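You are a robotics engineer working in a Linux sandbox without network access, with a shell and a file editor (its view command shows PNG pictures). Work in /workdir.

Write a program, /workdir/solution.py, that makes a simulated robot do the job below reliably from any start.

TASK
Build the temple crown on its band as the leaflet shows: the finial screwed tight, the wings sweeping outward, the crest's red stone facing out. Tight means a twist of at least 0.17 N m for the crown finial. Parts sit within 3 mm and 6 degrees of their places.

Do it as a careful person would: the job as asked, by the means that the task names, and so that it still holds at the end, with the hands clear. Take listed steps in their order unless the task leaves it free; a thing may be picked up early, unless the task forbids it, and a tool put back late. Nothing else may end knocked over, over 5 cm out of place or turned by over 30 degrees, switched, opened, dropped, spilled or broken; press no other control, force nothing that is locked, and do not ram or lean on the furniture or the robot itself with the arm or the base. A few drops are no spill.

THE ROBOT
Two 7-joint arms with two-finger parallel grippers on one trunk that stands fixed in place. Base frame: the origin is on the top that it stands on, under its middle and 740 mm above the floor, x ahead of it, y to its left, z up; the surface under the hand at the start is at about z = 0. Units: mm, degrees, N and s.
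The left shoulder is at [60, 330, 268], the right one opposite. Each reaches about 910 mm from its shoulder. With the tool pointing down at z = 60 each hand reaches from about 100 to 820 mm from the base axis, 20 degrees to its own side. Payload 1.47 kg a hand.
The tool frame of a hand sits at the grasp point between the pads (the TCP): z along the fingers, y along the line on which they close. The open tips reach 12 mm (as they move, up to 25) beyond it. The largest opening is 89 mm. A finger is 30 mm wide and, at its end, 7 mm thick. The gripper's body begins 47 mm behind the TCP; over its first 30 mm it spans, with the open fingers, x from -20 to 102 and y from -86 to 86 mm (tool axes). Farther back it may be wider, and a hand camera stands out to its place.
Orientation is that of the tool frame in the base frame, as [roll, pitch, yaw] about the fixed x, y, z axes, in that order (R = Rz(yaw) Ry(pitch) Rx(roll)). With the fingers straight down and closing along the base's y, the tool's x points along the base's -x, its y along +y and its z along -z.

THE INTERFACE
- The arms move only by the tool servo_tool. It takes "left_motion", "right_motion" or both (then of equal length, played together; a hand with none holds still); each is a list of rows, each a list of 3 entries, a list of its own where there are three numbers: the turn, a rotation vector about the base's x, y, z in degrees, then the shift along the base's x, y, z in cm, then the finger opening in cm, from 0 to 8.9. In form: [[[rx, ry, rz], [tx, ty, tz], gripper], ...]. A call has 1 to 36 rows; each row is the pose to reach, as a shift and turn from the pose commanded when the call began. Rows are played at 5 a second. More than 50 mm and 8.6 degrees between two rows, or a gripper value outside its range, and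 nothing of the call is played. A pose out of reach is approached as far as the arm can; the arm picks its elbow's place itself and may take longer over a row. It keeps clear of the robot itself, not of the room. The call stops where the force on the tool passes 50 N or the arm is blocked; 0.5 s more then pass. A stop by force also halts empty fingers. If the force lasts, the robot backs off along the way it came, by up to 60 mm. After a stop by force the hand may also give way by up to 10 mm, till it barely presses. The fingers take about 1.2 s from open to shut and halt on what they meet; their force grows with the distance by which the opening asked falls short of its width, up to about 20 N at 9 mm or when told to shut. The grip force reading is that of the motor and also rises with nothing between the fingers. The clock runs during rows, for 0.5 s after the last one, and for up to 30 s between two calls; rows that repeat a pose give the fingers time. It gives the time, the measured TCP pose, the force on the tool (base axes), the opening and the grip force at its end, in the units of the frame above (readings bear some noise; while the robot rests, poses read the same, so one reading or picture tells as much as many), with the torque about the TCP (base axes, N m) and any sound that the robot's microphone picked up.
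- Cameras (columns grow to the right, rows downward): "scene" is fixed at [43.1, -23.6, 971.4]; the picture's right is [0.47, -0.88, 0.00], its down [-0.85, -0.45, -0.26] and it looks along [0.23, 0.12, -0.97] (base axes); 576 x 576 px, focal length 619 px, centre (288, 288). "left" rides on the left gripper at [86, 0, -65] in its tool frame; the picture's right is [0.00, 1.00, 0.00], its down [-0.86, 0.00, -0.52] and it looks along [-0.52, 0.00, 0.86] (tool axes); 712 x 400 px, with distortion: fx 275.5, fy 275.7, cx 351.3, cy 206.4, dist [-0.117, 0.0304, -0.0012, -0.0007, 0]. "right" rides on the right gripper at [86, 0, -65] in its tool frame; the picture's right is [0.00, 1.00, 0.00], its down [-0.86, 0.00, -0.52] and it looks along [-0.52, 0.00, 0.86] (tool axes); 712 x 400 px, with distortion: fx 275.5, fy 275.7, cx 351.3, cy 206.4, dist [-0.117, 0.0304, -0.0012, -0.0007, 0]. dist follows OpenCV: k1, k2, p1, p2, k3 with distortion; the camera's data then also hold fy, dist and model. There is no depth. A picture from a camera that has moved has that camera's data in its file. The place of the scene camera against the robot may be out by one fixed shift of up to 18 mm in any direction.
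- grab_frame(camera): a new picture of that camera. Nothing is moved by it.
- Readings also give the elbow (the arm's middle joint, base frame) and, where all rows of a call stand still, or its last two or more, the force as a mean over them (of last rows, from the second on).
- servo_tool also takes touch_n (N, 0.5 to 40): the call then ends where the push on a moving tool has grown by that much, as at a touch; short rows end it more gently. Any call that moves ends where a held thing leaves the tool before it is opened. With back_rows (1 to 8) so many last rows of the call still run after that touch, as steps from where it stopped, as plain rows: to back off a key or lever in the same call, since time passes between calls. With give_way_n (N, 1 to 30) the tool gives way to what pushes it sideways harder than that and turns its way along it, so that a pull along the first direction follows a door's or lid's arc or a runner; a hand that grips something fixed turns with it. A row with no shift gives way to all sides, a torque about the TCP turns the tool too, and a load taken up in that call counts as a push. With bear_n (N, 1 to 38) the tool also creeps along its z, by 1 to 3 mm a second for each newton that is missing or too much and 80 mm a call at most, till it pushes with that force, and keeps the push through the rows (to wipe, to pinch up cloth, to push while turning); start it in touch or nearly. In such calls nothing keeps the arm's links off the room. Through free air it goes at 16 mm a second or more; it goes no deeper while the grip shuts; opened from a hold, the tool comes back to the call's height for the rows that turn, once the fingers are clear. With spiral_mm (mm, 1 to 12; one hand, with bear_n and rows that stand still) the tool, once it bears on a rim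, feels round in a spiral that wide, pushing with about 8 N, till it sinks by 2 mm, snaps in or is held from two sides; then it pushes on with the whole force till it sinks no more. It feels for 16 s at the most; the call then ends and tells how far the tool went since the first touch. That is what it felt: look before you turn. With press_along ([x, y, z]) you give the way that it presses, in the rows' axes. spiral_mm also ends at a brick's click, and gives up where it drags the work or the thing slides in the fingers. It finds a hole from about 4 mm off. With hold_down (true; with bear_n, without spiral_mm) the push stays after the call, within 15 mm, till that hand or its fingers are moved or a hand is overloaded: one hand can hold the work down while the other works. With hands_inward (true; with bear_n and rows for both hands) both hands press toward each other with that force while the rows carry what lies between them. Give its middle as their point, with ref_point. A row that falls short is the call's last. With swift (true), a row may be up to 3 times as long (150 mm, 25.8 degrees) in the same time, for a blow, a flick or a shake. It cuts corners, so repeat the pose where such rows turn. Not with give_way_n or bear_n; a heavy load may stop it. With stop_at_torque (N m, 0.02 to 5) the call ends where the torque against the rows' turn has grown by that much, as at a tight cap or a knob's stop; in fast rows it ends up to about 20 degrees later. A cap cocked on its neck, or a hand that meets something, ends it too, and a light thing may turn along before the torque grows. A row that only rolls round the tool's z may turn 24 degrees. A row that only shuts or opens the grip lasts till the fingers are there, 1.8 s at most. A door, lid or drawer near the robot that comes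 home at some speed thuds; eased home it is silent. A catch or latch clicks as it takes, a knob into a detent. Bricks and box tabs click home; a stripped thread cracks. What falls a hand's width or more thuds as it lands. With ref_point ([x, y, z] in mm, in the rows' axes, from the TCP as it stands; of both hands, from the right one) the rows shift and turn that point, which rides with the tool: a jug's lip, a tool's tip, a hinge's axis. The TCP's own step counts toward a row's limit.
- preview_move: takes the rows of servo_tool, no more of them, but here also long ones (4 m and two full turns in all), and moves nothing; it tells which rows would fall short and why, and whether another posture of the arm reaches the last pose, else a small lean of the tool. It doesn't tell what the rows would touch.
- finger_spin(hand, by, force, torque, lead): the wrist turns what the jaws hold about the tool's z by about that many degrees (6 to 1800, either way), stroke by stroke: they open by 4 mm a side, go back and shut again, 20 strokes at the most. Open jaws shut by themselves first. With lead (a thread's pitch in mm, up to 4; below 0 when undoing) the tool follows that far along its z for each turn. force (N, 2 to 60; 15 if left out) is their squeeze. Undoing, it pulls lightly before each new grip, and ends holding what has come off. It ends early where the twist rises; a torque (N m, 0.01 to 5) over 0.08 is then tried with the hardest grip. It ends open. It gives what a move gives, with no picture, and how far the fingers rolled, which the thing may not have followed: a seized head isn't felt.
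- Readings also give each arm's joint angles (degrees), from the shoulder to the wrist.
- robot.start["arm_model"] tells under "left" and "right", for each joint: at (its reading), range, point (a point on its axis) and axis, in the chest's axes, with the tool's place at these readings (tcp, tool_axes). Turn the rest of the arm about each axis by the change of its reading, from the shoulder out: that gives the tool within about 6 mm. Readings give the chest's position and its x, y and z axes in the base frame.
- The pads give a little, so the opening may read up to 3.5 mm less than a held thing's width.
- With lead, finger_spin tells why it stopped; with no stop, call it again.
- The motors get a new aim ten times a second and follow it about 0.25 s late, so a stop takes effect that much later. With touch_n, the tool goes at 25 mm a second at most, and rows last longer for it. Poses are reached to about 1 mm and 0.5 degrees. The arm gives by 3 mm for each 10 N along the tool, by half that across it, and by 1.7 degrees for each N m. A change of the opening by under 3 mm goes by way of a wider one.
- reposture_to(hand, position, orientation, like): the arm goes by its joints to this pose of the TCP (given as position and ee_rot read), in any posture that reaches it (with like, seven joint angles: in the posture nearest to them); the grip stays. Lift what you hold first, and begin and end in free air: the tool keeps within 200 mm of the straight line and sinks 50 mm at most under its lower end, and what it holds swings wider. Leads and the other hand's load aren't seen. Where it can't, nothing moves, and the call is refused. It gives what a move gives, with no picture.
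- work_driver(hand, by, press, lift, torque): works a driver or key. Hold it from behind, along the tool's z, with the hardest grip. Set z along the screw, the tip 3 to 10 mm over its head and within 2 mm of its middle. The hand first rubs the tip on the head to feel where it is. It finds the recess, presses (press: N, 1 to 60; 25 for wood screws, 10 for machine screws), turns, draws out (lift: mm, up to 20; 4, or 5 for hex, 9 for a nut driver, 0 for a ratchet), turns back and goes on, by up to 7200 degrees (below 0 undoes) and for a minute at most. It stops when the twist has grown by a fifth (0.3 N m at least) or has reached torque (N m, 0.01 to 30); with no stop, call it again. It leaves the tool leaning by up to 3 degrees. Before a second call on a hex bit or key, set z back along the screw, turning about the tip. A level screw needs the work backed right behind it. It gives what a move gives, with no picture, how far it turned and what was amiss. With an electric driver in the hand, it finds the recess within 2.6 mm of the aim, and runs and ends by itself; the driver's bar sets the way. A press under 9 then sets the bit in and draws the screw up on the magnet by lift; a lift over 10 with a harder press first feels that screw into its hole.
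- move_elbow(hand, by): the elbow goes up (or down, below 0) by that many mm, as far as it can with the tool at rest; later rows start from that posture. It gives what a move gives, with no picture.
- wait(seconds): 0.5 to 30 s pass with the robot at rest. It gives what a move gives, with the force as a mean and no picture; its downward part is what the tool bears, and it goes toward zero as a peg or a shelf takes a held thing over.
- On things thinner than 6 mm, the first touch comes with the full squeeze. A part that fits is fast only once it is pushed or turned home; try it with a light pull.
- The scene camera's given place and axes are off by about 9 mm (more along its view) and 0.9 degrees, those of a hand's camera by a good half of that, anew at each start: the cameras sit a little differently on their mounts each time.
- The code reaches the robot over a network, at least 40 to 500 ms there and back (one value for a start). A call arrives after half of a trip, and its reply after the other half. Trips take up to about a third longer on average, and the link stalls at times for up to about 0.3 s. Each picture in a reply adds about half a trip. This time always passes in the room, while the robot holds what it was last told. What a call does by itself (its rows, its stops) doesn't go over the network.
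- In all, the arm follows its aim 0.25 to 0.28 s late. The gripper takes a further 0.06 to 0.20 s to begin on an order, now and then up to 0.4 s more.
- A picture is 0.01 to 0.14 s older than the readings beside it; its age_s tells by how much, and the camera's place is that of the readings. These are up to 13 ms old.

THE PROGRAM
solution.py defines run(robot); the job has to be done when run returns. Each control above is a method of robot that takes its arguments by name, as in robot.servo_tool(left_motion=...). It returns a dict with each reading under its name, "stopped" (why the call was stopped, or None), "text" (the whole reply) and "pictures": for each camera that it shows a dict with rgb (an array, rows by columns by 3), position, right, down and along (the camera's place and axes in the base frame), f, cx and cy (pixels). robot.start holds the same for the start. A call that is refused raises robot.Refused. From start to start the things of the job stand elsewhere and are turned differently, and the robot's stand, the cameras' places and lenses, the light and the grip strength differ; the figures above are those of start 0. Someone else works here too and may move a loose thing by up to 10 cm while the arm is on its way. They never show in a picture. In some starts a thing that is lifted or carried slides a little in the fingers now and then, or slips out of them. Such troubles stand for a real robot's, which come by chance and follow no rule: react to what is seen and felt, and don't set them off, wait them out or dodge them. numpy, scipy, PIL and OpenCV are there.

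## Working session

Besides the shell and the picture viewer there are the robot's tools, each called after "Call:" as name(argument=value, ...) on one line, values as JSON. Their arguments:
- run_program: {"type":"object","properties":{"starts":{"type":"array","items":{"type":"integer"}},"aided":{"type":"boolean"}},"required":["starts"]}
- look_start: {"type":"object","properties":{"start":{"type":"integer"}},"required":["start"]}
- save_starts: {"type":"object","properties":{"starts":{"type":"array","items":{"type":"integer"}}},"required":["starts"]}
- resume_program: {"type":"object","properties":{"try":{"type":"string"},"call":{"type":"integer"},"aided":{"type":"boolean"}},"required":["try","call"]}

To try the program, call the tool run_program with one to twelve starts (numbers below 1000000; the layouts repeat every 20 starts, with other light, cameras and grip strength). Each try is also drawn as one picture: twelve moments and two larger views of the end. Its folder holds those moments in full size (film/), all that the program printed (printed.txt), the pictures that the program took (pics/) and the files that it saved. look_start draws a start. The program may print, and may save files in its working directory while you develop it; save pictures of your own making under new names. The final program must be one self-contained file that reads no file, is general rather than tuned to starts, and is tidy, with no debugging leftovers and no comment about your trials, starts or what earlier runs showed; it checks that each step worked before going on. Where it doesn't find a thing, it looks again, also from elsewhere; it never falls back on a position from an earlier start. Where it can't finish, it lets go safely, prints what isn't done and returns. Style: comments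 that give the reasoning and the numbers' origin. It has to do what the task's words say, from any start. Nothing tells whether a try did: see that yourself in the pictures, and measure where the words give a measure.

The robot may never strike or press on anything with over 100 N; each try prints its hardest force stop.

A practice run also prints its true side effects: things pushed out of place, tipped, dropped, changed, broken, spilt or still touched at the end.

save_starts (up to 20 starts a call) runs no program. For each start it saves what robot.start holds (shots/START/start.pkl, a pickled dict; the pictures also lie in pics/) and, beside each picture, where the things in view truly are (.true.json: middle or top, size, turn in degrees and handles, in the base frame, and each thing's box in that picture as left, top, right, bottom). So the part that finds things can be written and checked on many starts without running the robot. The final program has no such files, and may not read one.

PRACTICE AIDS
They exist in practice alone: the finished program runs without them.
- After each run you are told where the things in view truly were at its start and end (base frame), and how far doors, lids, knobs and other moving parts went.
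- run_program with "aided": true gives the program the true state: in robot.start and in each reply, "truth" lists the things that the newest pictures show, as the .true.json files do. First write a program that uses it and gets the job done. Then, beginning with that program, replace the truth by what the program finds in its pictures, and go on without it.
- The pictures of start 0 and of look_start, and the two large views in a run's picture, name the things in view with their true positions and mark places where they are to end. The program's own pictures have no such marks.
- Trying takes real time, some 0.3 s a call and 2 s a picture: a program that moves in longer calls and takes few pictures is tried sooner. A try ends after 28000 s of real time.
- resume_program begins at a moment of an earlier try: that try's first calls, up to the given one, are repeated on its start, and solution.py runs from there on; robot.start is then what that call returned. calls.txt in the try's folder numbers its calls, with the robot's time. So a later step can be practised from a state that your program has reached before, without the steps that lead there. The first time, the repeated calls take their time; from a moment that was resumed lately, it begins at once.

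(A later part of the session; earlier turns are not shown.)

```bash
cd /workdir; wc -l dev/src/*; cat dev/build.sh; cat dev/src/80_job*
```

```text
  157 dev/src/10_geometry.py
  105 dev/src/20_kinematics.py
  258 dev/src/30_arm.py
  266 dev/src/40_edges.py
  177 dev/src/50_shapes.py
   79 dev/src/60_search.py
  292 dev/src/70_table.py
  389 dev/src/80_job.py
 1723 total
#!/bin/bash
cd /workdir; cat dev/src/[1-9]*.py > dev/final.py
if [ "$1" = final ]; then cp dev/final.py solution.py; else cat dev/final.py dev/trace.py > solution.py; fi
python3 -c "import ast;ast.parse(open('/workdir/solution.py').read())" && wc -l solution.py


# --------------------------------------------------------------------------- the job

TRIES = 24  # for each step; a plate that has fallen flat needs up to three just to get it upright and seated
FINGER_ROOM = 6  # a part is laid down even if the fingers touch while it is still this high
TIGHT = 0.25  # N m: the 0.17 asked for, and a margin for the wrist sensor's noise of about 0.05

Plan = collections.namedtuple("Plan", "score arm thing spin grips grip")


def persist(action, tries):
    """Calls the action with the number of the try until it meets no trouble. False if it always does."""
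    for number in range(tries):
        try:
            action(number)
            return True
        except Trouble as trouble:
            print(f"Trouble: {trouble}")
    return False


def backed(tool, distance):
    """The tool's pose after it has slid upward in the plane of its pads."""
    return shifted(unit(Z - tool[:3, 1] * tool[2, 1]) * distance) @ tool


class Builder:
    """Carries the parts to their seats."""

    def __init__(self, robot):
        self.arms = left, right = Arm(robot, "left"), Arm(robot, "right")
        left.partner, right.partner = right, left
        self.table = Table(robot, (right, left))

    def options(self, arm, thing, grips, goals):
        """A plan for each of the grips with which the arm can pick the thing up and bring it to one of the goals."""
        spins, solids, floors = thing.shape.spins, self.table.solids(without=thing), self.table.floors()

        def merits(tools, usable, *openings):
            # The hand comes from above, so its fingers must be within 30 degrees of level with each other.
            usable = usable & (np.abs(tools[..., 2, 1]) < 0.5)
            result = np.full(usable.shape, -np.inf)
            result[usable] = arm.merit(tools[usable], hand_points(*openings), solids, floors)
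            return result - 8 * np.abs(tools[..., 2, 1])

        picks, places = thing.pose @ spins[None] @ grips.poses[:, None], goals[None] @ grips.poses[:, None]
        downward = places[..., 2, 2] < -0.2
        at_pick = merits(picks, (picks[..., 2, 2] < -0.4) & downward.any(axis=1)[:, None], grips.approach, grips.width)
        at_goal = merits(places, downward & np.isfinite(at_pick.max(axis=1))[:, None], grips.width)
        scores = at_pick.max(axis=1) + at_goal.max(axis=1) - grips.costs
        return [Plan(scores[k], arm, thing, spins[np.argmax(at_pick[k])], grips, grips.poses[k])
                for k in np.flatnonzero(np.isfinite(scores))]

    def plan(self, things, goals):
        """The best way to get one of the things to one of the goals with one grip; None if there is none."""
        part = things[0].shape
        for choice in (part.grips, part.pinches) * bool(len(goals)):
            plans = [plan for arm, thing, grips in itertools.product(self.arms, things, choice)
                     for plan in self.options(arm, thing, grips, goals)]
            if plans:
                return max(plans, key=lambda plan: plan.score)
        return None

    def choose(self, tools, merits):
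        """The best arm and tool pose, given the poses' merits for each arm."""
        if not np.isfinite(np.max(merits)):
            raise Trouble("there is no room for either hand")
        which, best = np.unravel_index(np.argmax(merits), np.shape(merits))
        return self.arms[which], tools[best]

    def pick(self, plan):
        _, arm, thing, spin, grips, grip = plan
        part, table = thing.shape, self.table
        tool = thing.pose @ spin @ grip
        lift = moved(thing.pose, part.points)[:, 2].max() + 8 - moved(tool, hand_points(grips.width))[:, 2].min()
        arm.travel(raised(backed(tool, 12), lift), table.surroundings())
        # It may have been moved since it was last seen.
        seen = Thing(part, thing.pose, (2, 2, 0.1, 0.3, 0.3, 2))
        fit([seen], [arm.look()], (4, 3, 2, 1.5), others=table.things(without=thing))
        if seen.support < FAINT:
            raise Trouble(f"the {part.name} is no longer where it was")
        tool = seen.pose @ spin @ grip
        arm.set_opening(grips.approach)
        arm.settle(raised(backed(tool, 12), lift))
        arm.play(straight(arm.pose, backed(tool, 12), 10) + [backed(tool, 6)], touch_n=6)
        if not arm.stopped:
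            arm.settle(backed(tool, 4))
            arm.glide(tool, touch_n=6)
        if place(arm.pose)[2] > place(tool)[2] + 3:
            arm.missed.append(tool)
            raise Trouble(f"the hand met something on its way down to the {part.name}")
        arm.settle(tool, 0.4)
        arm.part, arm.grips, arm.held = part, grips, inverse(arm.pose) @ seen.pose @ spin
        arm.held[1, 3] = inverse(grip)[1, 3]  # the fingers centre it
        arm.set_opening(0)
        if not (arm.holds() and -4 < arm.width - grips.width < 3):  # the pads give by up to 3.5 mm
            self.release(arm)
            raise Trouble(f"the fingers did not close properly on the {part.name}")
        table.loose.remove(thing)
        table.vacated = [thing.middle]
        arm.glide(raised(arm.pose, 25), 6)
        if arm.stopped or not arm.holds():
            raise Trouble(f"the {part.name} did not come up with the hand")

    def measure_hold(self, arm, views):
        """Finds the part between the fingers. It can only have slid and swivelled in the plane of the pads."""
        part, tool = arm.part, arm.pose
        pads = tool @ shifted(Z * (fingertip(arm.grips.width) - 8))
        slides = grid(24, 24, 2)[..., [0, 2, 1]] @ tool[:3, :3].T
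        guesses = [(spread(nudged(tool @ arm.held, pads, np.r_[0, 0, 0, Y * swivel]), slides), views)
                   for swivel in range(-63, 64, 7)]
        play = 4 if arm.grips in part.pinches or arm.holds_edges() else 1  # these hold it in no set way
        slid = search(part, guesses, (3, 0.5 * play, 3, play, 5, play), tries=6, axes=pads)
        fit([slid], views, (3, 2, 1.5))
        # The pick gave its place more exactly than a search can, so it has slid only if that fits clearly better.
        seen = Thing(part, tool @ arm.held, np.array([0.4, 0.2, 0.4, 0.5, 1.5, 0.5]) * play, pads)
        fit([seen], views, (3, 2, 1.5))
        if seen.support < 0.85 * slid.support:
            seen = slid
        if seen.support < FAINT:
            raise Trouble(f"the {part.name} does not show clearly in the hand")
        if part is FAN:
            follow_tab(seen, views)
        arm.held = inverse(tool) @ seen.pose

    def show(self, arm, goals, turn):
        """A hand's own camera cannot tell depth and sees some plates edge-on, so the other hand's camera looks too."""
        part, around, toward = arm.part, self.table.surroundings(), arm.partner.outward
        arm.partner.park(around)
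        # The part is held as at a goal, but turned for the other hand to see past the fingers, or between them.
        goal = max(goals, key=lambda goal: -(goal @ inverse(arm.held))[2, 2] - abs((goal @ inverse(arm.held))[2, 1]))
        heading = 90 * (arm.grips.width == PLATE) - heading_of((goal @ inverse(arm.held))[:3, 1])
        posture = turned(Z * heading) @ shifted(-place(goal)) @ goal @ shifted(-Z * 20)
        ways = np.array(list(itertools.product((60, 0, 120), (0, 180), (0, 25, -25))))
        poses = np.array([shifted([330, -y * toward, 250]) @ turned(Z * (side + skew)) @ posture
                          for y, side, skew in ways])
        tools = poses @ inverse(arm.held)
        merits = (arm.merit(tools, hand_points(arm.width), around) + 4 * tools[:, 1, 2] * toward
                  - np.abs(ways[:, 2]) / 25 - np.arange(len(ways)) / 20)
        views = []
        while not views and np.isfinite(merits.max()) and arm.holds():
            best = np.argmax(merits)
            merits[np.all(ways[:, :2] == ways[best, :2], axis=1)] = -np.inf
            arm.travel(tools[best], around)
            target, heading = moved(poses[best], Z * 20)[0], 90 * toward + ways[best, 2] + turn
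            # A plate that is held by its edges swivels out of its own plane, which shows only from the side.
            views = [view for aside in ((-35, 35) if arm.holds_edges() else (0,))
                     for view in arm.partner.look_at(target, heading + aside, -45, 200, around)]
        if views and arm.grips.width > PLATE:
            views.append(arm.look())
        arm.partner.park(around)
        if not views or not arm.holds():
            raise Trouble(f"the {part.name} is not to be seen in the hand")
        self.measure_hold(arm, views)

    def bring(self, arm, goals, height, turn=0):
        """Brings the held part to a height above the goal that suits its real hold best. Returns that goal's number."""
        table = self.table
        self.show(arm, goals, turn)
        tools = goals @ inverse(arm.held)
        # A light touch of the fingers does no harm, since the part goes down by feel.
        merits = arm.merit(tools, hand_points(arm.width), table.solids(), table.floors(), slack=2.5)
        best = np.argmax(merits - 8 * np.abs(tools[:, 2, 1]))
        if not np.isfinite(merits[best]):
            raise Trouble(f"there is no room for the hand as it holds the {arm.part.name}")
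        arm.travel(raised(tools[best], height), table.surroundings())
        return best

    def insert(self, arm, goal, depth):
        """Lowers the part to its goal by touch. For the last `depth` mm it runs in a slot or on the rod."""
        part, tool = arm.part, goal @ inverse(arm.held)

        def height():
            return place(arm.pose)[2] - place(tool)[2]

        arm.glide(raised(tool, depth + 4), 10, touch_n=5)
        if arm.stopped:
            raise Trouble(f"the {part.name} met something above its place")
        arm.settle(raised(tool, depth + 3))
        arm.glide(raised(tool, max(depth - 8, -4)), 2, touch_n=4)
        if depth and height() > depth - 2.2 and arm.holds():
            arm.rows(still(0, 2), bear_n=8, spiral_mm=3, press_along=[0, 0, -1])
            if height() > depth - 2.8:
                raise Trouble(f"the {part.name} did not go in")
        if depth > 8 and height() > 0.5 and arm.holds():
            arm.glide(raised(arm.pose, -height() - 4), 4, touch_n=7)
        # A tier that the fingers keep just off its seat slides down the rod by itself.
        if not -3.3 < height() < (3 if part.flat else 10) or not arm.holds():
            raise Trouble(f"the {part.name} did not come to rest at its place")

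    def release(self, arm):
        arm.part = None
        arm.set_opening(arm.grips.release)
        arm.glide(backed(arm.pose, 30), 10, touch_n=8)

    def seat(self, arm, seats):
        """Puts the held part on the band, in one of the equivalent seats."""
        table = self.table
        depth = (SOCKET_TOP if arm.part.flat else ROD_TOP) - seats[0, 2, 3]
        for turn in (0, 20, -20):
            try:
                best = self.bring(arm, table.band.pose @ seats, depth + 25, turn)
                if not table.refit_band([arm.look()], arm.load_solids()) and not turn:
                    table.find_band(table.overviews())
                    raise Trouble("the band did not show where it had been")
                self.insert(arm, table.band.pose @ seats[best], depth)
                return self.release(arm)
            except Trouble:
                if turn < 0 or not arm.holds():
                    raise

    def put_down(self, arm, rests):
        rest = rests[self.bring(arm, rests, 40)]
        if arm.part.in_holder(rest):
            self.insert(arm, rest, HOLDER.high[2])
        else:
            arm.glide(raised(arm.pose, -45 - FINGER_ROOM), 4, touch_n=4)
        self.release(arm)

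    def tighten(self, finial):
        """Screws the finial down from straight above, with the fingers centred on the rod. Returns the arm."""
        table, grips = self.table, FINIAL.grips[0]
        tools = raised(table.band.pose, place(finial.pose)[2]) @ all_round(24, grips.poses[0])
        points, solids = hand_points(grips.approach), table.solids(without=finial)
        table.park()
        # The wrist needs room to roll both ways.
        merits = [arm.merit(tools, points, solids) - np.abs(arm.chain.solve(tools)[0][:, 6]) / 30 for arm in self.arms]
        arm, tool = self.choose(tools, merits)
        arm.travel(raised(tool, 60), table.surroundings())
        if not table.refit_band([arm.look()], finial.solids()):
            raise Trouble("the band is no longer where it was")
        tool[:2, 3] = place(table.band.pose)[:2]
        arm.set_opening(grips.approach)
        arm.glide(raised(tool, 3), 10, touch_n=5)
        if arm.stopped:
            raise Trouble("the hand met something on its way down to the finial")
        arm.settle(tool)
        for _ in range(6):  # one call lasts for about a third of the thread
            arm.call("finger_spin", hand=arm.side, by=1800, force=15, torque=TIGHT, lead=THREAD_PITCH)
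            if arm.stopped:
                break
        tight = "torque asked for" in str(arm.stopped)
        arm.set_opening(grips.approach)
        arm.glide(raised(arm.pose, 45), 10, touch_n=8)
        if not tight:
            raise Trouble("the finial did not come tight")
        return arm

    def check_seat(self, arm):
        """Looks at the part just put on the band, and lists it as loose there."""
        table = self.table
        part, seat = STEPS[len(table.mounted)]
        views = table.orbit(arm, place(table.band.pose) + Z * 70)
        band_seen = table.refit_band(views, Thing(part, table.band.pose @ seat).solids())
        thing = table.find_at_seat(views) if band_seen else None
        if thing is None:
            raise Trouble(f"the {part.name} is not to be seen on the band")
        table.loose = [other for other in table.loose if apart(other.pose, thing.pose)[0] > 15] + [thing]

    def seated(self, part, seat, above=0):
        """The loose thing that is within 2.5 mm and 5 degrees of the seat, or up to so much higher; else None."""
        for thing in self.table.loose:
            offset = inverse(self.table.band.pose @ seat) @ thing.pose
            distance = np.linalg.norm(place(offset) - Z * np.clip(offset[2, 3], 0, above))
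            angle = np.linalg.norm(turn_of(offset)) if part.flat else angle_between(offset[:3, 2], Z)
            if thing.shape is part and distance < 2.5 and angle < 5:
                return thing
        return None

    def step(self, part, seat):
        """One try at a step, from what the table was last seen to hold."""
        table, thread = self.table, THREAD_LENGTH * (part is FINIAL)
        if not self.seated(part, seat, 1.2 * thread):
            things = [thing for thing in table.loose if thing.shape is part]
            if not things:
                raise Trouble(f"the {part.name} is not to be seen")
            table.park()
            if len(table.loose) + len(table.mounted) == len(STEPS):
                table.scenes = table.scenes[:1] + [table.glance()]
            seats = raised(seat, thread) @ (all_round(2) if part is FAN else part.spins)  # the fan has no front
            plan = self.plan(things, table.band.pose @ seats)
            if plan is None:
                self.detour(things, table.band.pose @ seats)
                raise Trouble(f"the {part.name} had to be put down for a new grip")
            self.pick(plan)
            self.seat(plan.arm, seats)
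            self.check_seat(plan.arm)
        if thread and (finial := self.seated(part, seat, 1.2 * thread)):
            self.check_seat(self.tighten(finial))
        thing = self.seated(part, seat)
        if thing is None:
            raise Trouble(f"the {part.name} is not at its place")
        table.loose.remove(thing)
        table.mounted.append((part, seat))
        table.band.shape = band_shape(table.mounted)
        for arm in self.arms:
            arm.missed.clear()

    def detour(self, things, goals):
        """No one grip takes the part from where it is to its seat, so it goes to a rest that brings it nearer."""
        part = things[0].shape
        for rests, room in zip(self.table.rests(part), (0, FINGER_ROOM)):
            rests = np.reshape([raised(rest, room) @ spin for rest in rests if self.plan([Thing(part, rest)], goals)
                                for spin in part.spins], (-1, 4, 4))
            if plan := self.plan(things, rests):
                self.pick(plan)
                return self.put_down(plan.arm, rests)
            goals = np.vstack([goals, rests])
        for arm in self.arms:
            arm.missed.clear()
        if part.in_holder(things[0].pose):
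            raise Trouble(f"no hand can get the {part.name} to its place")
        self.push(things[0])

    def plan_push(self, thing):
        """An arm, the pose of its shut fingers just behind the thing, and the way to push it clear."""
        table, points, hand = self.table, thing.edge_points(), hand_points(0)
        solids, floors = table.solids(without=thing), table.floors()
        height = max(points[:, 2].min() + 0.7, thing.middle[2] - 12)  # low, so that it slides rather than tips
        for way in table.ways_out(thing):
            # The fingers' narrow side is upright; their backs overhang, and would wedge a plate.
            tools = np.array([turned(way * lean) @ pointing(heading_of(way * side), 0)
                              for side in (1, -1) for lean in (0, 15, -15, 30, -30, 45, -45)])
            behind = thing.middle + way * (((points - thing.middle) @ way).min() - PAD - 3)
            tools[:, :3, 3] = behind - tools[:, :3, 2] * fingertip(0)
            tools[:, 2, 3] = height - (tools[:, 2, :3] @ hand.T).min(axis=1)
            merits = [np.min([arm.merit(shifted(way * distance) @ tools, hand, solids, floors) - 4 * tools[:, 2, 2]
                              for distance in np.linspace(0, PUSH, 4)], axis=0) for arm in self.arms]
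            if np.isfinite(np.max(merits)):
                return *self.choose(tools, merits), way
        raise Trouble(f"no hand can get at the {thing.shape.name}")

    def push(self, thing):
        """Pushes a part that is too hemmed in for any grip into the open."""
        arm, tool, way = self.plan_push(thing)
        arm.set_opening(0)
        arm.travel(raised(tool, 60), self.table.surroundings())
        arm.glide(raised(tool, 3), 10, touch_n=4)
        if arm.stopped:
            raise Trouble(f"the hand met something on its way down behind the {thing.shape.name}")
        arm.settle(tool, 0.4)
        self.table.vacated = [thing.middle + way * PUSH]
        arm.glide(shifted(way * PUSH) @ tool, 5, touch_n=8)
        arm.glide(shifted(Z * 20 - way * 5) @ arm.pose, 10, touch_n=8)

    def let_go(self, arm):
        """Puts the held part down, standing if possible, and failing that by touch alone on a free spot."""
        part, table = arm.part, self.table
        for rests in table.rests(part):
            if arm.holds() and len(rests):
                persist(lambda _: self.put_down(arm, np.vstack([rest @ part.spins for rest in rests])), 1)
        if arm.holds():
            spot = min(table.free_spots(), key=lambda spot: np.linalg.norm(spot - arm.shoulder))
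            tool = shifted(spot) @ pointing(heading_of(spot - arm.shoulder), 0)
            arm.travel(raised(tool, 120), table.surroundings())
            arm.glide(tool, 5, touch_n=4)
            self.release(arm)

    def clear_hands(self):
        for arm in self.arms:
            if arm.holds():
                self.let_go(arm)
            arm.part = None
        for arm in self.arms:
            arm.park(self.table.surroundings())
            arm.set_opening(FULL_OPENING)

    def mount(self, part, seat):
        """Tries the step until it is done. After any trouble, nothing is taken to be where it was."""

        def attempt(number):
            if number or not self.table.mounted:
                self.clear_hands()
                self.table.survey()
            self.step(part, seat)

        return persist(attempt, TRIES)


def run(robot):
    builder = Builder(robot)
    for part, seat in STEPS:
        if not builder.mount(part, seat):
            break
    if not persist(lambda _: builder.clear_hands(), 3):
        print("Not done: the hands are not clear")
    undone = [part.name for part, _ in STEPS[len(builder.table.mounted):]]
    print("Not done: " + ", ".join(undone) if undone else "The crown is built.")
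```

```bash
cd /workdir; cat dev/src/70_table*
```

```text
# --------------------------------------------------------------------------- what is on the table

PART_DOUBT, BAND_DOUBT = (3, 3, 3, 8, 8, 8), (3, 3, 0, 0, 0, 3)
PUSH = 65  # along the rim of the band's bed, this takes a part a finger's room away from it


class Table:
    """Where the board, the band and the parts are, as the hand cameras have last shown them."""

    def __init__(self, robot, arms):
        self.robot, self.arms = robot, arms
        self.board = self.band = None
        self.mounted = []  # the steps that are done
        self.loose = []  # the other parts, as far as they were found
        self.holders = []  # (part, pose) of each plate that was seen standing in its holder
        self.scenes = []  # the scene camera's first and latest view with everything accounted for
        self.vacated = []  # where the last part was picked up
        self.surveys = 0

    def floors(self):
        """What a fingertip may touch: the table, the board and the band's bed."""
        return [solid.at(self.board.pose) for solid in FLOORS] + [BED.at(self.band.pose)]

    def surroundings(self):
        return [solid.at(self.board.pose) for solid in SURROUNDINGS] if self.board else []

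    def things(self, without=None):
        return [solid for thing in [self.band] + self.loose if thing is not without for solid in thing.solids()]

    def solids(self, without=None):
        """Everything else, which a hand has to keep off."""
        return self.surroundings() + [HOLDER.at(pose) for _, pose in self.holders] + self.things(without)

    def park(self):
        for arm in self.arms:
            arm.park(self.surroundings())

    def views_from(self, arm, aims):
        """Pictures for aims of (target, heading, tilt, distance). The other arm makes way first."""
        if arm.part:
            return []  # the part would be in the way
        arm.partner.park(self.surroundings())
        return [view for target, *way in aims for view in arm.look_at(np.array(target, float), *way, self.surroundings())]

    def variation(self):
        """Degrees by which the viewpoints are turned, so that a new survey looks from elsewhere."""
        return (-30, 0, 30)[self.surveys % 3]

    def overviews(self):
        """Each arm looks over its half of the table."""
        self.surveys += 1
        return [view for arm in self.arms for view in self.views_from(arm, [
            ([x, y * arm.outward, 0], self.variation() - heading * arm.outward, tilt, 360)
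            for x, y, heading, tilt in ((290, 290, 0, 25), (290, 70, 0, 25), (240, 150, 130, 10))])]

    def orbit(self, arm, target, turns=(-110, 0, 110)):
        """Pictures from round the target; the turns count from the far side as the arm's shoulder sees it."""
        beyond = heading_of(target - arm.shoulder)
        distance = 235 + 40 * (len(self.mounted) > 2 and target[2] > 60)  # the finial makes the crown taller
        return self.views_from(arm, [(target, beyond + turn, -5, distance) for turn in turns])

    def glance(self):
        self.park()
        return View(self.robot.grab_frame(camera="scene")["pictures"]["scene"])

    def changed_spots(self, then):
        """Where the scene camera shows a change on or beside the board. Metal is bright: the greatest gain is first."""
        now = self.glance()
        # That camera's given place is some 20 mm out; where it seems to show the board tells by how much.
        board = search(BOARD, [(spread(self.board.pose, grid(50, 50, 2)), [now])], (5, 5, 10, 0, 0, 1))
        area = grid(260, 400, 2) + [-50, 0, BOARD_TOP + 10]
        before, after = (cv2.GaussianBlur(view.colours(now.project(moved(board.pose, area))), (0, 0), 1.5)
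                         for view in (then, now))
        changed = np.linalg.norm(after - before, axis=2) > 8 + 0.12 * (after + before).mean(axis=2)
        area = moved(self.board.pose, area)
        for arm in self.arms:  # an arm never parks in quite the same posture
            changed &= np.linalg.norm((area - arm.shoulder)[..., :2], axis=2) > 125
        gain = np.maximum((after - before) @ BRIGHT, 5)
        count, labels = cv2.connectedComponents(cv2.dilate(changed.astype(np.uint8), np.ones((4, 4))))
        patches = sorted((changed & (labels == label) for label in range(1, count)), key=lambda at: -gain[at].sum())
        return [area[patch].mean(axis=0) for patch in patches[:4] if patch.sum() > 30]

    def survey(self):
        """Finds everything afresh."""
        views = self.overviews()
        if self.band and self.refit_band(views):
            views += self.orbit(self.nearest_arm(place(self.band.pose)), place(self.band.pose) + Z * 70)
        else:
            views += self.find_band(views)
        # From above the plates are seen edge-on; their faces show from before and behind the board.
        middle = moved(self.board.pose, np.array([-45, -200, 45]))[0]
        views += self.views_from(self.nearest_arm(middle), [(middle, 0, -15, 270), (middle, 165, -10, 250)])
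        self.find_parts(views)
        self.park()

    def nearest_arm(self, point):
        return min(self.arms, key=lambda arm: np.linalg.norm(arm.shoulder - point))

    def find_band(self, overviews):
        """Finds board and band and, by them, how the cameras really sit on the hands. Returns the new pictures."""

        def roughly(shape, middles, half, step):
            # Until the cameras are calibrated their pictures disagree by several pixels, so each stands alone.
            found = max((search(shape, [(spread(shifted(middle), grid(half, half, step)), [view]) for middle in middles],
                                (5, 5, 10, 0, 0, 1), tries=2) for view in overviews), key=lambda thing: thing.support)
            if found.support < FAINT:
                raise Trouble(f"the {shape.name} is not to be seen")
            return Thing(shape, shifted(place(found.pose) * [1, 1, 0]), (15, 15, 0, 0, 0, 1))

        self.board = board = self.board or roughly(BOARD, grid(40, 240, 40).reshape(-1, 3) + X * 320, 20, 4)
        band = roughly(band_shape(self.mounted, False), grid(180, 300, 60).reshape(-1, 3) + place(board.pose), 30, 3)
        orbits = [view for arm in self.arms[::-1]
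                  for view in self.orbit(arm, place(band.pose) + Z * 70, (-140, -70, 0, 70, 140))]
        views = overviews + orbits
        fit([band, board], views, (24, 16, 12, 8, 5, 3, 2), calibrate=self.arms)
        shape = band_shape(self.mounted)
        band = search(shape, [(pose[None], orbits[::2]) for pose in band.pose @ all_round(120)], BAND_DOUBT, tries=2)
        # The sockets look nearly the same after half a turn; the stone on the crest's socket tells the front.
        side = stone_side(band.pose, SOCKET_STONE, 7, orbits, band.solids())
        band = Thing(shape, band.pose @ FLIP if side < 0 else band.pose, BAND_DOUBT)
        fit([band, board], views, (3, 2, 1.5, 1.5), calibrate=self.arms)
        if band.support < FAINT or abs(side) < 0.05:
            raise Trouble("the band does not show clearly")
        self.band = band
        return orbits

    def refit_band(self, views, others=()):
        """Follows a small shift of the band. False if the pictures show its place, and it is not there."""
        band = Thing(band_shape(self.mounted), self.band.pose, BAND_DOUBT)
        fit([band], views, (5, 3, 2, 1.5), others=others)
        if band.support > FAINT and apart(band.pose, self.band.pose)[0] > 0.7:  # less is the fit's own scatter
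            self.band = band
        return band.support > FAINT or band.exposed < 40

    def rested(self, part, postures, spots):
        """For each posture, the part's poses with its middle over the spots, let down on whatever is there."""
        spots = spots.reshape(-1, 3) * [1, 1, 0]
        cells = spots.mean(axis=0) + grid(*np.ptp(spots[:, :2], axis=0) / 2 + 70, 2)
        heights = np.zeros(cells.shape[:2])
        for solid in (self.floors() + [HOLDER.at(pose) for _, pose in self.holders]
                      + [solid.at(self.band.pose) for solid in [DRUM] + SOCKET_BODIES]):
            inside = solid.distance(cells + Z * solid.middle[2]) < 0
            heights[inside] = np.maximum(heights[inside], solid.middle[2] + solid.half[2])
        heights = cv2.erode(heights, np.ones((7, 7)))  # a part that barely overlaps a thing is rather beside it
        results = []
        for posture in postures:
            points = moved(posture, part.points - part.middle)
            under = np.rint((spots[:, None, :2] + points[:, :2] - cells[0, 0, :2]) / 2).astype(int)
            poses = spread(posture @ shifted(-part.middle), spots)
            poses[:, 2, 3] += (heights[under[..., 0], under[..., 1]] - points[:, 2]).max(axis=1)
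            if part.in_holder(posture):
                poses[:, 2, 3] = BOARD_TOP + HOLDER_FLOOR
            results.append(poses)
        return results

    def find_parts(self, views):
        """Looks for every part not on the band yet: where it last was, then standing anywhere, then fallen."""
        missing, earlier, spots = [part for part, _ in STEPS[len(self.mounted):]], self.loose, []
        self.loose = []

        def accept(thing, seen_in):
            if thing.support > SURE and self.add(thing, seen_in):
                missing.remove(thing.shape)
                return True
            return False

        if thing := self.find_at_seat(views):
            self.loose.append(thing)
            missing.pop(0)
        for thing in earlier:
            if thing.shape in missing and thing.pose[2, 2] > 0.9:
                accept(self.best_fit(thing.shape, [thing.pose[None]], views), views)
        tiles = moved(self.board.pose, grid(199.5, 285, 57).reshape(-1, 3) - 55 * X)  # the board and the mat before it
        for part in list(missing):
            guesses = [poses for tile in tiles for poses in self.rested(part, part.standing(), self.around(tile, 27))]
            thing = self.best_fit(part, guesses, views)
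            if not accept(thing, views):
                spots.append(thing.middle)
        if missing and self.scenes:
            spots = (self.changed_spots(self.scenes[-1]) + [thing.middle for thing in earlier if thing.shape in missing]
                     + self.vacated + self.changed_spots(self.scenes[0]) + spots)
        while missing and spots:
            spot = spots[0] * [1, 1, 0] + Z * 25
            spots = [other for other in spots if np.linalg.norm((other - spot)[:2]) > 20]
            near = self.orbit(arm := self.nearest_arm(spot), spot, np.array([-135, -45, 45, 135]) + self.variation())
            if len(near) < 4:
                near += self.orbit(arm.partner, spot, (-90, 0, 90))
            for part in list(missing) * (len(near) > 2):  # some posture or other fits anything in just two pictures
                guesses = self.rested(part, part.tumbled(), self.around(spot, 24))
                accept(self.best_fit(part, guesses, near, 60), near)

    def around(self, spot, half):
        """Spots in a square round the spot, but for those where a part is known to be."""
        spots = grid(half, half, 3).reshape(-1, 3) + spot
        for thing in self.loose:
            spots = spots[np.linalg.norm((spots - thing.middle)[:, :2], axis=1) > 12]
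        return spots

    def best_fit(self, part, guesses, views, tries=6):
        near = functools.cache(lambda *spot: best_views(views, np.array(spot), [], 6))
        guesses = [(poses, near(*moved(poses[len(poses) // 2], part.middle)[0].round(-1))) for poses in guesses]
        rough = search(part, guesses, PART_DOUBT, self.things(), tries)
        if not rough.support:
            return rough
        # A guess may be 10 degrees out and at the wrong height, which is more than a fit makes good.
        views, shifts = near(*rough.middle.round(-1)), np.array(list(itertools.product(range(-6, 7, 2), repeat=3)))
        guesses = [(spread(nudged(rough.pose, shifted(rough.middle), np.r_[0, 0, 0, turn]), shifts), views)
                   for turn in itertools.product((0, 8, -8), repeat=3)]
        best = max(rough, search(part, guesses, PART_DOUBT, self.things()), key=lambda thing: thing.support)
        if part is FAN:
            follow_tab(best, views, self.things())
        fine = Thing(part, best.pose, PART_DOUBT)
        fit([fine], views, (6, 4, 3, 2, 1.5), others=self.things())
        return max(best, fine, key=lambda thing: thing.support)

    def level(self, thing):
        """A part that seems to lie or stand nearly flat on what is under it does so exactly."""
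        part, axis = thing.shape, thing.pose[:3, 1 if thing.shape.flat else 2]
        posture = swing(axis, Z * np.sign(axis[2])) @ shifted(-place(thing.pose)) @ thing.pose
        pose = self.rested(part, [posture], thing.middle)[0][0]
        if np.abs(moved(pose, part.points) - moved(thing.pose, part.points)).max() < 2:
            thing.pose = pose

    def add(self, thing, views):
        """Lists the thing as loose, unless it is a known thing over again, or its stone or tab does not show."""
        part, others = thing.shape, self.things()
        if min(solid.distance(thing.middle) for solid in others) < 3:
            return False
        if part is FAN and not part.in_holder(thing.pose) and not follow_tab(thing, views, others):
            return False
        if part is CREST:
            side = stone_side(thing.pose, CREST_STONE, 9, views, others)
            if abs(side) < 0.02:
                return False
            thing.pose = thing.pose @ FLIP if side < 0 else thing.pose
        self.level(thing)
        if not part.flat:  # of all its spins, the one that has its y level
            axis = thing.pose[:3, 2]
            thing.pose = shifted(place(thing.pose)) @ turned(Z * heading_of(axis)) @ turned(Y * angle_between(axis, Z))
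        self.loose.append(thing)
        if part.in_holder(thing.pose) and all(apart(thing.pose, pose)[0] > 20 for _, pose in self.holders):
            self.holders.append((part, shifted(place(thing.pose)) @ turned(Z * heading_of(thing.pose[:3, 0]))))
        return True

    def find_at_seat(self, views):
        """The part of the next step if it is on the band at or a little above its seat, else None."""
        part, seat = STEPS[len(self.mounted)]
        others = [solid for solid in self.band.solids() if solid.half[0] > 3]  # the rod is inside the part
        seat = self.band.pose @ seat
        # A plate has play in its socket, and can lean by 3 degrees.
        guesses = [spread(seat @ turned(X * lean), np.outer(np.arange(0, 12, 1.5), Z))
                   for lean in ((0, 2.5, -2.5) if part.flat else (0,))]
        near = best_views(views, moved(seat, part.middle)[0] + Z * 20, [], 6)
        thing = search(part, [(poses, near) for poses in guesses], (1, 1, 3, 3, 3, 3), others, axes=seat)
        if thing.support < FOUND:
            return None
        if part is FAN:
            follow_tab(thing, near, others)
        if part is CREST and stone_side(thing.pose, CREST_STONE, 9, views, others) < -0.05:
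            thing.pose = thing.pose @ FLIP
        return thing

    def free_spots(self):
        """The two roomiest places on the felt."""
        spots = moved(self.board.pose, grid(80, 200, 20).reshape(-1, 3) + Z * BOARD_TOP)
        room = clearance(spots[:, None], self.solids() + [BED.at(self.band.pose)], far=120.0)
        first = spots[np.argmax(room)]
        return np.array([first, spots[np.argmax(room * (np.linalg.norm(spots - first, axis=1) > 100))]])

    def ways_out(self, thing):
        """The level directions in which the thing can be pushed. First come those to most room, and to the middle."""
        points, ways = thing.edge_points(), spokes(36)
        steps = [solid for solid in self.floors() if solid.middle[2] + solid.half[2] > points[:, 2].min() + 4]
        room = np.array([clearance(points + ways[:, None] * distance, self.solids(without=thing) + steps + MAST)
                         for distance in np.linspace(0, PUSH, 7)])
        astray = np.linalg.norm(thing.middle + ways * PUSH - place(self.board.pose), axis=1)
        order = np.argsort(astray / 5 - room[-1])
        return ways[order[(room.min(axis=0) > np.minimum(room[0], 0) - 2)[order]]]

    def rests(self, part):
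        """Poses in which the part could be left: those standing, and those lying."""
        spots = self.free_spots()
        if not part.flat:
            # From a lean of 30 degrees it falls back on its base. It tapers, so it lies with its top a little down.
            return [np.vstack(self.rested(part, postures, spots))
                    for postures in ([np.eye(4), *all_round(8, turned(Y * 30))], all_round(8, turned(Y * 112)))]
        holders = [pose @ turn for kind, pose in self.holders for turn in (np.eye(4), FLIP)
                   if (kind is FAN) == (part is FAN)  # the fan's tab is wider than the others
                   and all(np.linalg.norm(thing.middle - place(pose)) > 52 for thing in self.loose)]
        return [np.reshape(holders, (-1, 4, 4)),
                np.vstack(self.rested(part, [*all_round(6, turned(X * 90)), *all_round(6, turned(-X * 90))], spots))]
```

```bash
cd /workdir; cat dev/src/10_* dev/src/20_* 
```

```text
import collections
import functools
import itertools

import cv2
import numpy as np
from scipy.spatial.transform import Rotation

# --------------------------------------------------------------------------- geometry
# Lengths are in mm and angles in degrees. A pose is a 4 x 4 matrix.

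X, Y, Z = np.eye(3)
inverse = np.linalg.inv


def unit(vectors):
    return vectors / np.maximum(np.linalg.norm(vectors, axis=-1, keepdims=True), 1e-9)


def wrap(angle):
    return (angle + 180) % 360 - 180


def angle_between(a, b):
    return np.degrees(np.arctan2(np.linalg.norm(np.cross(a, b), axis=-1), np.sum(a * b, axis=-1)))


def heading_of(vector):
    return np.degrees(np.arctan2(vector[..., 1], vector[..., 0]))


def shifted(offset):
    pose = np.eye(4)
    pose[:3, 3] = offset
    return pose


def turned(rotation_vector):
    pose = np.eye(4)
    pose[:3, :3] = Rotation.from_rotvec(rotation_vector, degrees=True).as_matrix()
    return pose


def turn_of(pose):
    return Rotation.from_matrix(pose[..., :3, :3]).as_rotvec(degrees=True)


def swing(a, b):
    """The shortest turn that takes direction a to direction b."""
    return turned(unit(np.cross(a, b) + 1e-8 * X) * angle_between(a, b))


def place(pose):
    return pose[..., :3, 3]


def moved(pose, points):
    return points @ np.swapaxes(pose[..., :3, :3], -1, -2) + place(pose)[..., None, :]


def raised(pose, height):
    return shifted(Z * height) @ pose


def apart(pose, other):
    """The mm and the degrees between two poses."""
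    return np.linalg.norm(place(pose) - place(other)), np.linalg.norm(turn_of(pose @ inverse(other)))


def between(start, goal, share):
    pose = turned(turn_of(goal @ inverse(start)) * share) @ start
    pose[:3, 3] = place(start) + (place(goal) - place(start)) * share
    return pose


def pointing(heading, tilt):
    """Fingers down and camera side toward the heading; a tilt above 0 lifts the camera side."""
    return turned(Z * heading) @ turned(-Y * tilt) @ turned(X * 180)


def all_round(count, pose=np.eye(4)):
    """The pose turned about the vertical in equal steps."""
    return np.array([turned(Z * heading) @ pose for heading in np.arange(count) * 360 / count])


def grid(half_x, half_y, step):
    """Level offsets around the origin, as an array of rows, columns and coordinates."""
    x, y = np.meshgrid(np.arange(-half_x, half_x + 1e-3, step), np.arange(-half_y, half_y + 1e-3, step), indexing="ij")
    return np.stack([x, y, np.zeros_like(x)], axis=-1)


def spread(pose, offsets):
    poses = np.tile(pose, (offsets.size // 3, 1, 1))
    poses[:, :3, 3] += offsets.reshape(-1, 3)
    return poses


class Solid:
    """A box, or a cylinder about its own z, given by two opposite corners in some frame.

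    A cylinder's radius may shrink by `taper` toward its top, which counts for distances only.
    """

    def __init__(self, low, high, cylinder=False, frame=np.eye(4), taper=0):
        self.low, self.high, self.cylinder = np.minimum(low, high), np.maximum(low, high), cylinder
        self.frame, self.taper, self.half = frame, taper, (self.high - self.low) / 2
        self.middle, self.size = moved(frame, (self.high + self.low) / 2)[0], np.linalg.norm(self.half)

    def at(self, pose):
        return Solid(self.low, self.high, self.cylinder, pose @ self.frame, self.taper)

    def distance(self, points):
        x, y, z = np.moveaxis((points - self.middle) @ self.frame[:3, :3], -1, 0)
        if self.cylinder:
            x = np.hypot(x, y) - self.half[0] + self.taper * np.clip(0.5 + z / self.half[2] / 2, 0, 1)
            y = np.minimum(x, 0)
        else:
            x, y = np.abs(x) - self.half[0], np.abs(y) - self.half[1]
        z = np.abs(z) - self.half[2]
        outside = np.sqrt(np.maximum(x, 0) ** 2 + np.maximum(y, 0) ** 2 + np.maximum(z, 0) ** 2)
        return outside + np.minimum(np.maximum(np.maximum(x, y), z), 0)

    def hides(self, points, eye, margin):
        """Whether the solid, grown by the margin, lies between the eye and each point."""
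        half = np.maximum(self.half + margin, 0.1)
        origin, ray = (points - self.middle) @ self.frame[:3, :3], (eye - points) @ self.frame[:3, :3] + 1e-9
        middle, reach = -origin / ray, half / np.abs(ray)
        if self.cylinder:
            length = np.sum(ray[:, :2] ** 2, axis=1, keepdims=True)
            middle[:, :2] = -np.sum((origin * ray)[:, :2], axis=1, keepdims=True) / length
            room = half[0] ** 2 - np.sum((origin + middle * ray)[:, :2] ** 2, axis=1, keepdims=True)
            reach[:, :2] = np.sign(room) * np.sqrt(np.abs(room) / length)
        return np.maximum((middle - reach).max(axis=1), 0) < np.minimum((middle + reach).min(axis=1), 1)

    def surface(self, spacing):
        counts = np.ceil(2 * self.half / spacing).astype(int) + 1
        grid = np.array(list(itertools.product(*[np.linspace(-1, 1, n) for n in counts])))
        grid = grid[np.abs(grid).max(axis=1) == 1]
        if self.cylinder:
            grid[:, :2] = unit(grid[:, :2]) * np.abs(grid[:, :2]).max(axis=1, keepdims=True)
        return (grid * self.half) @ self.frame[:3, :3].T + self.middle


def column(radius, bottom, top, x=0, y=0, taper=0):
    return Solid([x - radius, y - radius, bottom], [x + radius, y + radius, top], cylinder=True, taper=taper)


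def clearance(points, solids, margins=0, far=60.0):
    """The least distance, up to `far`, from each set of points (last but one axis) to any of the solids."""
    least = np.full(points.shape[:-2], far)
    low, high = points.min(axis=-2), points.max(axis=-2)
    for solid in solids:
        near = solid.distance((low + high) / 2) - np.linalg.norm(high - low, axis=-1) / 2 < least + np.max(margins)
        if near.any():
            least[near] = np.minimum(least[near], (solid.distance(points[near]) - margins).min(axis=-1))
    return least


# --------------------------------------------------------------------------- the robot's shape

FULL_OPENING, PAD = 89, 15  # the pads reach this far to either side of the TCP
# The hand camera in the tool frame, as specified; columns: right, down, along, place.
CAMERA_MOUNT = shifted([86, 0, -65]) @ turned(-Y * 31.07) @ turned(Z * 90)


def fingertip(opening):
    """How far the tips reach past the TCP: they swing on 55 mm links, from 12 mm open to 25 mm shut."""
    return np.sqrt(55 ** 2 - (opening / 2 - 9) ** 2) - 30


def finger_solids(opening):
    """Pad, back, knuckle and links of both fingers in the tool frame, measured from pictures."""
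    gap, tip, linkage = opening / 2, fingertip(opening), 54 + 0.4 * opening
    return [Solid([-width, side * gap, tip - back], [width, side * outer, tip - front])
            for side in (1, -1)
            for width, outer, back, front in ((PAD, gap + 7, 41, 0), (9, gap + 14, 45, 8), (15, gap + 20, 60, 41),
                                              (8, gap + 30, 70, 48), (15, linkage, 100, 60))]


# The gripper's body in three steps and its plug; the camera and its stalk.
PALM = [Solid([-23, -54, -60], [23, 54, -45]), Solid([-33, -54, -100], [33, 54, -60]), column(42, -170, -100),
        Solid([-58, -20, -125], [-30, 20, -75])]
CAMERA_BODY = [Solid([70, -22, -92], [106, 22, -50]), Solid([33, -10, -125], [80, 10, -80])]
PALM_POINTS = np.vstack([solid.surface(18) for solid in PALM + CAMERA_BODY])


def hand_points(*openings):
    """Points on the hand's surface, with the fingers at each of the openings."""
    return np.vstack([PALM_POINTS] + [solid.surface(8 if solid.high[2] > -20 else 15)
                                      for opening in openings for solid in finger_solids(opening)])


LINK_RADIUS = 52
MAST = [column(50, 0, 60), Solid([-75, -28, 0], [68, 28, 105]), Solid([-80, -18, 0], [18, 18, 1000])]  # of the scene camera


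class Chain:
    """The kinematics of one arm, from robot.start["arm_model"], for many postures at once."""

    def __init__(self, model, chest):
        self.zero, self.limits = np.array(model["at"]), np.array(model["range"])
        self.limits[3, 0] = 42  # with less bend at the elbow, the robot counts the arm as stretched
        self.points = moved(chest, np.array(model["point"]))
        self.axes = unit(np.array(model["axis"])) @ chest[:3, :3].T
        tool = shifted(model["tcp"])
        tool[:3, :3] = Rotation.from_matrix(np.array(model["tool_axes"]).T).as_matrix()
        self.tool = chest @ tool

    def forward(self, joints):
        """The tool's poses, and a point on each joint's axis with that axis."""
        pose, points, axes = np.tile(np.eye(4), (len(joints), 1, 1)), [], []
        for point, axis, angle in zip(self.points, self.axes, (joints - self.zero).T):
            points.append(pose[:, :3, :3] @ point + place(pose))
            axes.append(pose[:, :3, :3] @ axis)
            step = np.tile(np.eye(4), (len(joints), 1, 1))
            step[:, :3, :3] = Rotation.from_rotvec(np.outer(angle, axis), degrees=True).as_matrix()
            step[:, :3, 3] = point - step[:, :3, :3] @ point
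            pose = pose @ step
        return pose @ self.tool, np.stack(points, axis=1), np.stack(axes, axis=1)

    def solve(self, goals):
        """Elbow-up postures for the goals, and the degrees that each has to spare at its joints' ends."""
        joints = np.tile([0.0, -10, 0, 120, 0, 70, 0], (len(goals), 1))
        wrists = place(goals) - 200 * goals[:, :3, 2]
        joints[:, 0] = heading_of(wrists - self.points[0]) * np.sign(self.axes[0, 2])
        # Damped least squares for the place and the direction of the tool. The freedom that is
        # left goes into keeping the upper arm (joint 3) and the forearm (joint 5) unrolled.
        unroll = np.diag([0, 0, 1, 0, 0.25, 0]) * 1e-3
        for _ in range(30):
            tool, points, axes = self.forward(joints)
            along = tool[:, None, :3, 2]
            jacobian = np.concatenate([np.cross(axes, place(tool)[:, None] - points) / 150,
                                       np.cross(axes, along)], axis=2)[:, :6]
            error = np.concatenate([(place(goals) - place(tool)) / 150, goals[:, :3, 2] - along[:, 0]], axis=1)
            normal = jacobian @ np.swapaxes(jacobian, 1, 2) + unroll + 2e-3 * np.eye(6)
            pull = jacobian @ error[..., None] - (np.radians(joints[:, :6]) @ unroll)[..., None]
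            step = np.degrees(np.linalg.solve(normal, pull)[..., 0])
            joints[:, :6] += step / np.maximum(1, np.abs(step).max(axis=1, keepdims=True) / 15)
        tool, _, axes = self.forward(joints)
        joints[:, 6] = np.sum(turn_of(goals @ inverse(tool)) * axes[:, 6], axis=1)
        spare = np.minimum(joints - self.limits[:, 0], self.limits[:, 1] - joints).min(axis=1)
        missed = np.linalg.norm(place(goals) - place(tool), axis=1) + angle_between(goals[:, :3, 2], tool[:, :3, 2])
        return joints, np.where(missed < 3, spare, -missed)

    def stages(self, start, end):
        """Postures from start to end, so close that the tool keeps well within reposture_to's bounds between them.

        It refuses a move on which the tool would stray 200 mm from the straight line or sink 50 mm.
        """
        path = place(self.forward(np.linspace(start, end, 9))[0])
        stray = np.linalg.norm(path - np.linspace(path[0], path[-1], 9), axis=1).max()
        if stray < 140 and path[:, 2].min() > path[[0, -1], 2].min() - 25:
            return [end]
        return self.stages(start, (start + end) / 2) + self.stages((start + end) / 2, end)

    def link_points(self, joints):
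        """Points along the middle of the arm, from the elbow to the flange."""
        tool, points, _ = self.forward(joints)
        flange = place(tool) - 190 * tool[:, :3, 2]
        forearm = [points[:, 3] + (points[:, 5] - points[:, 3]) * share for share in np.linspace(0, 1, 6)]
        return np.stack(forearm + [points[:, 6], flange], axis=1)
```

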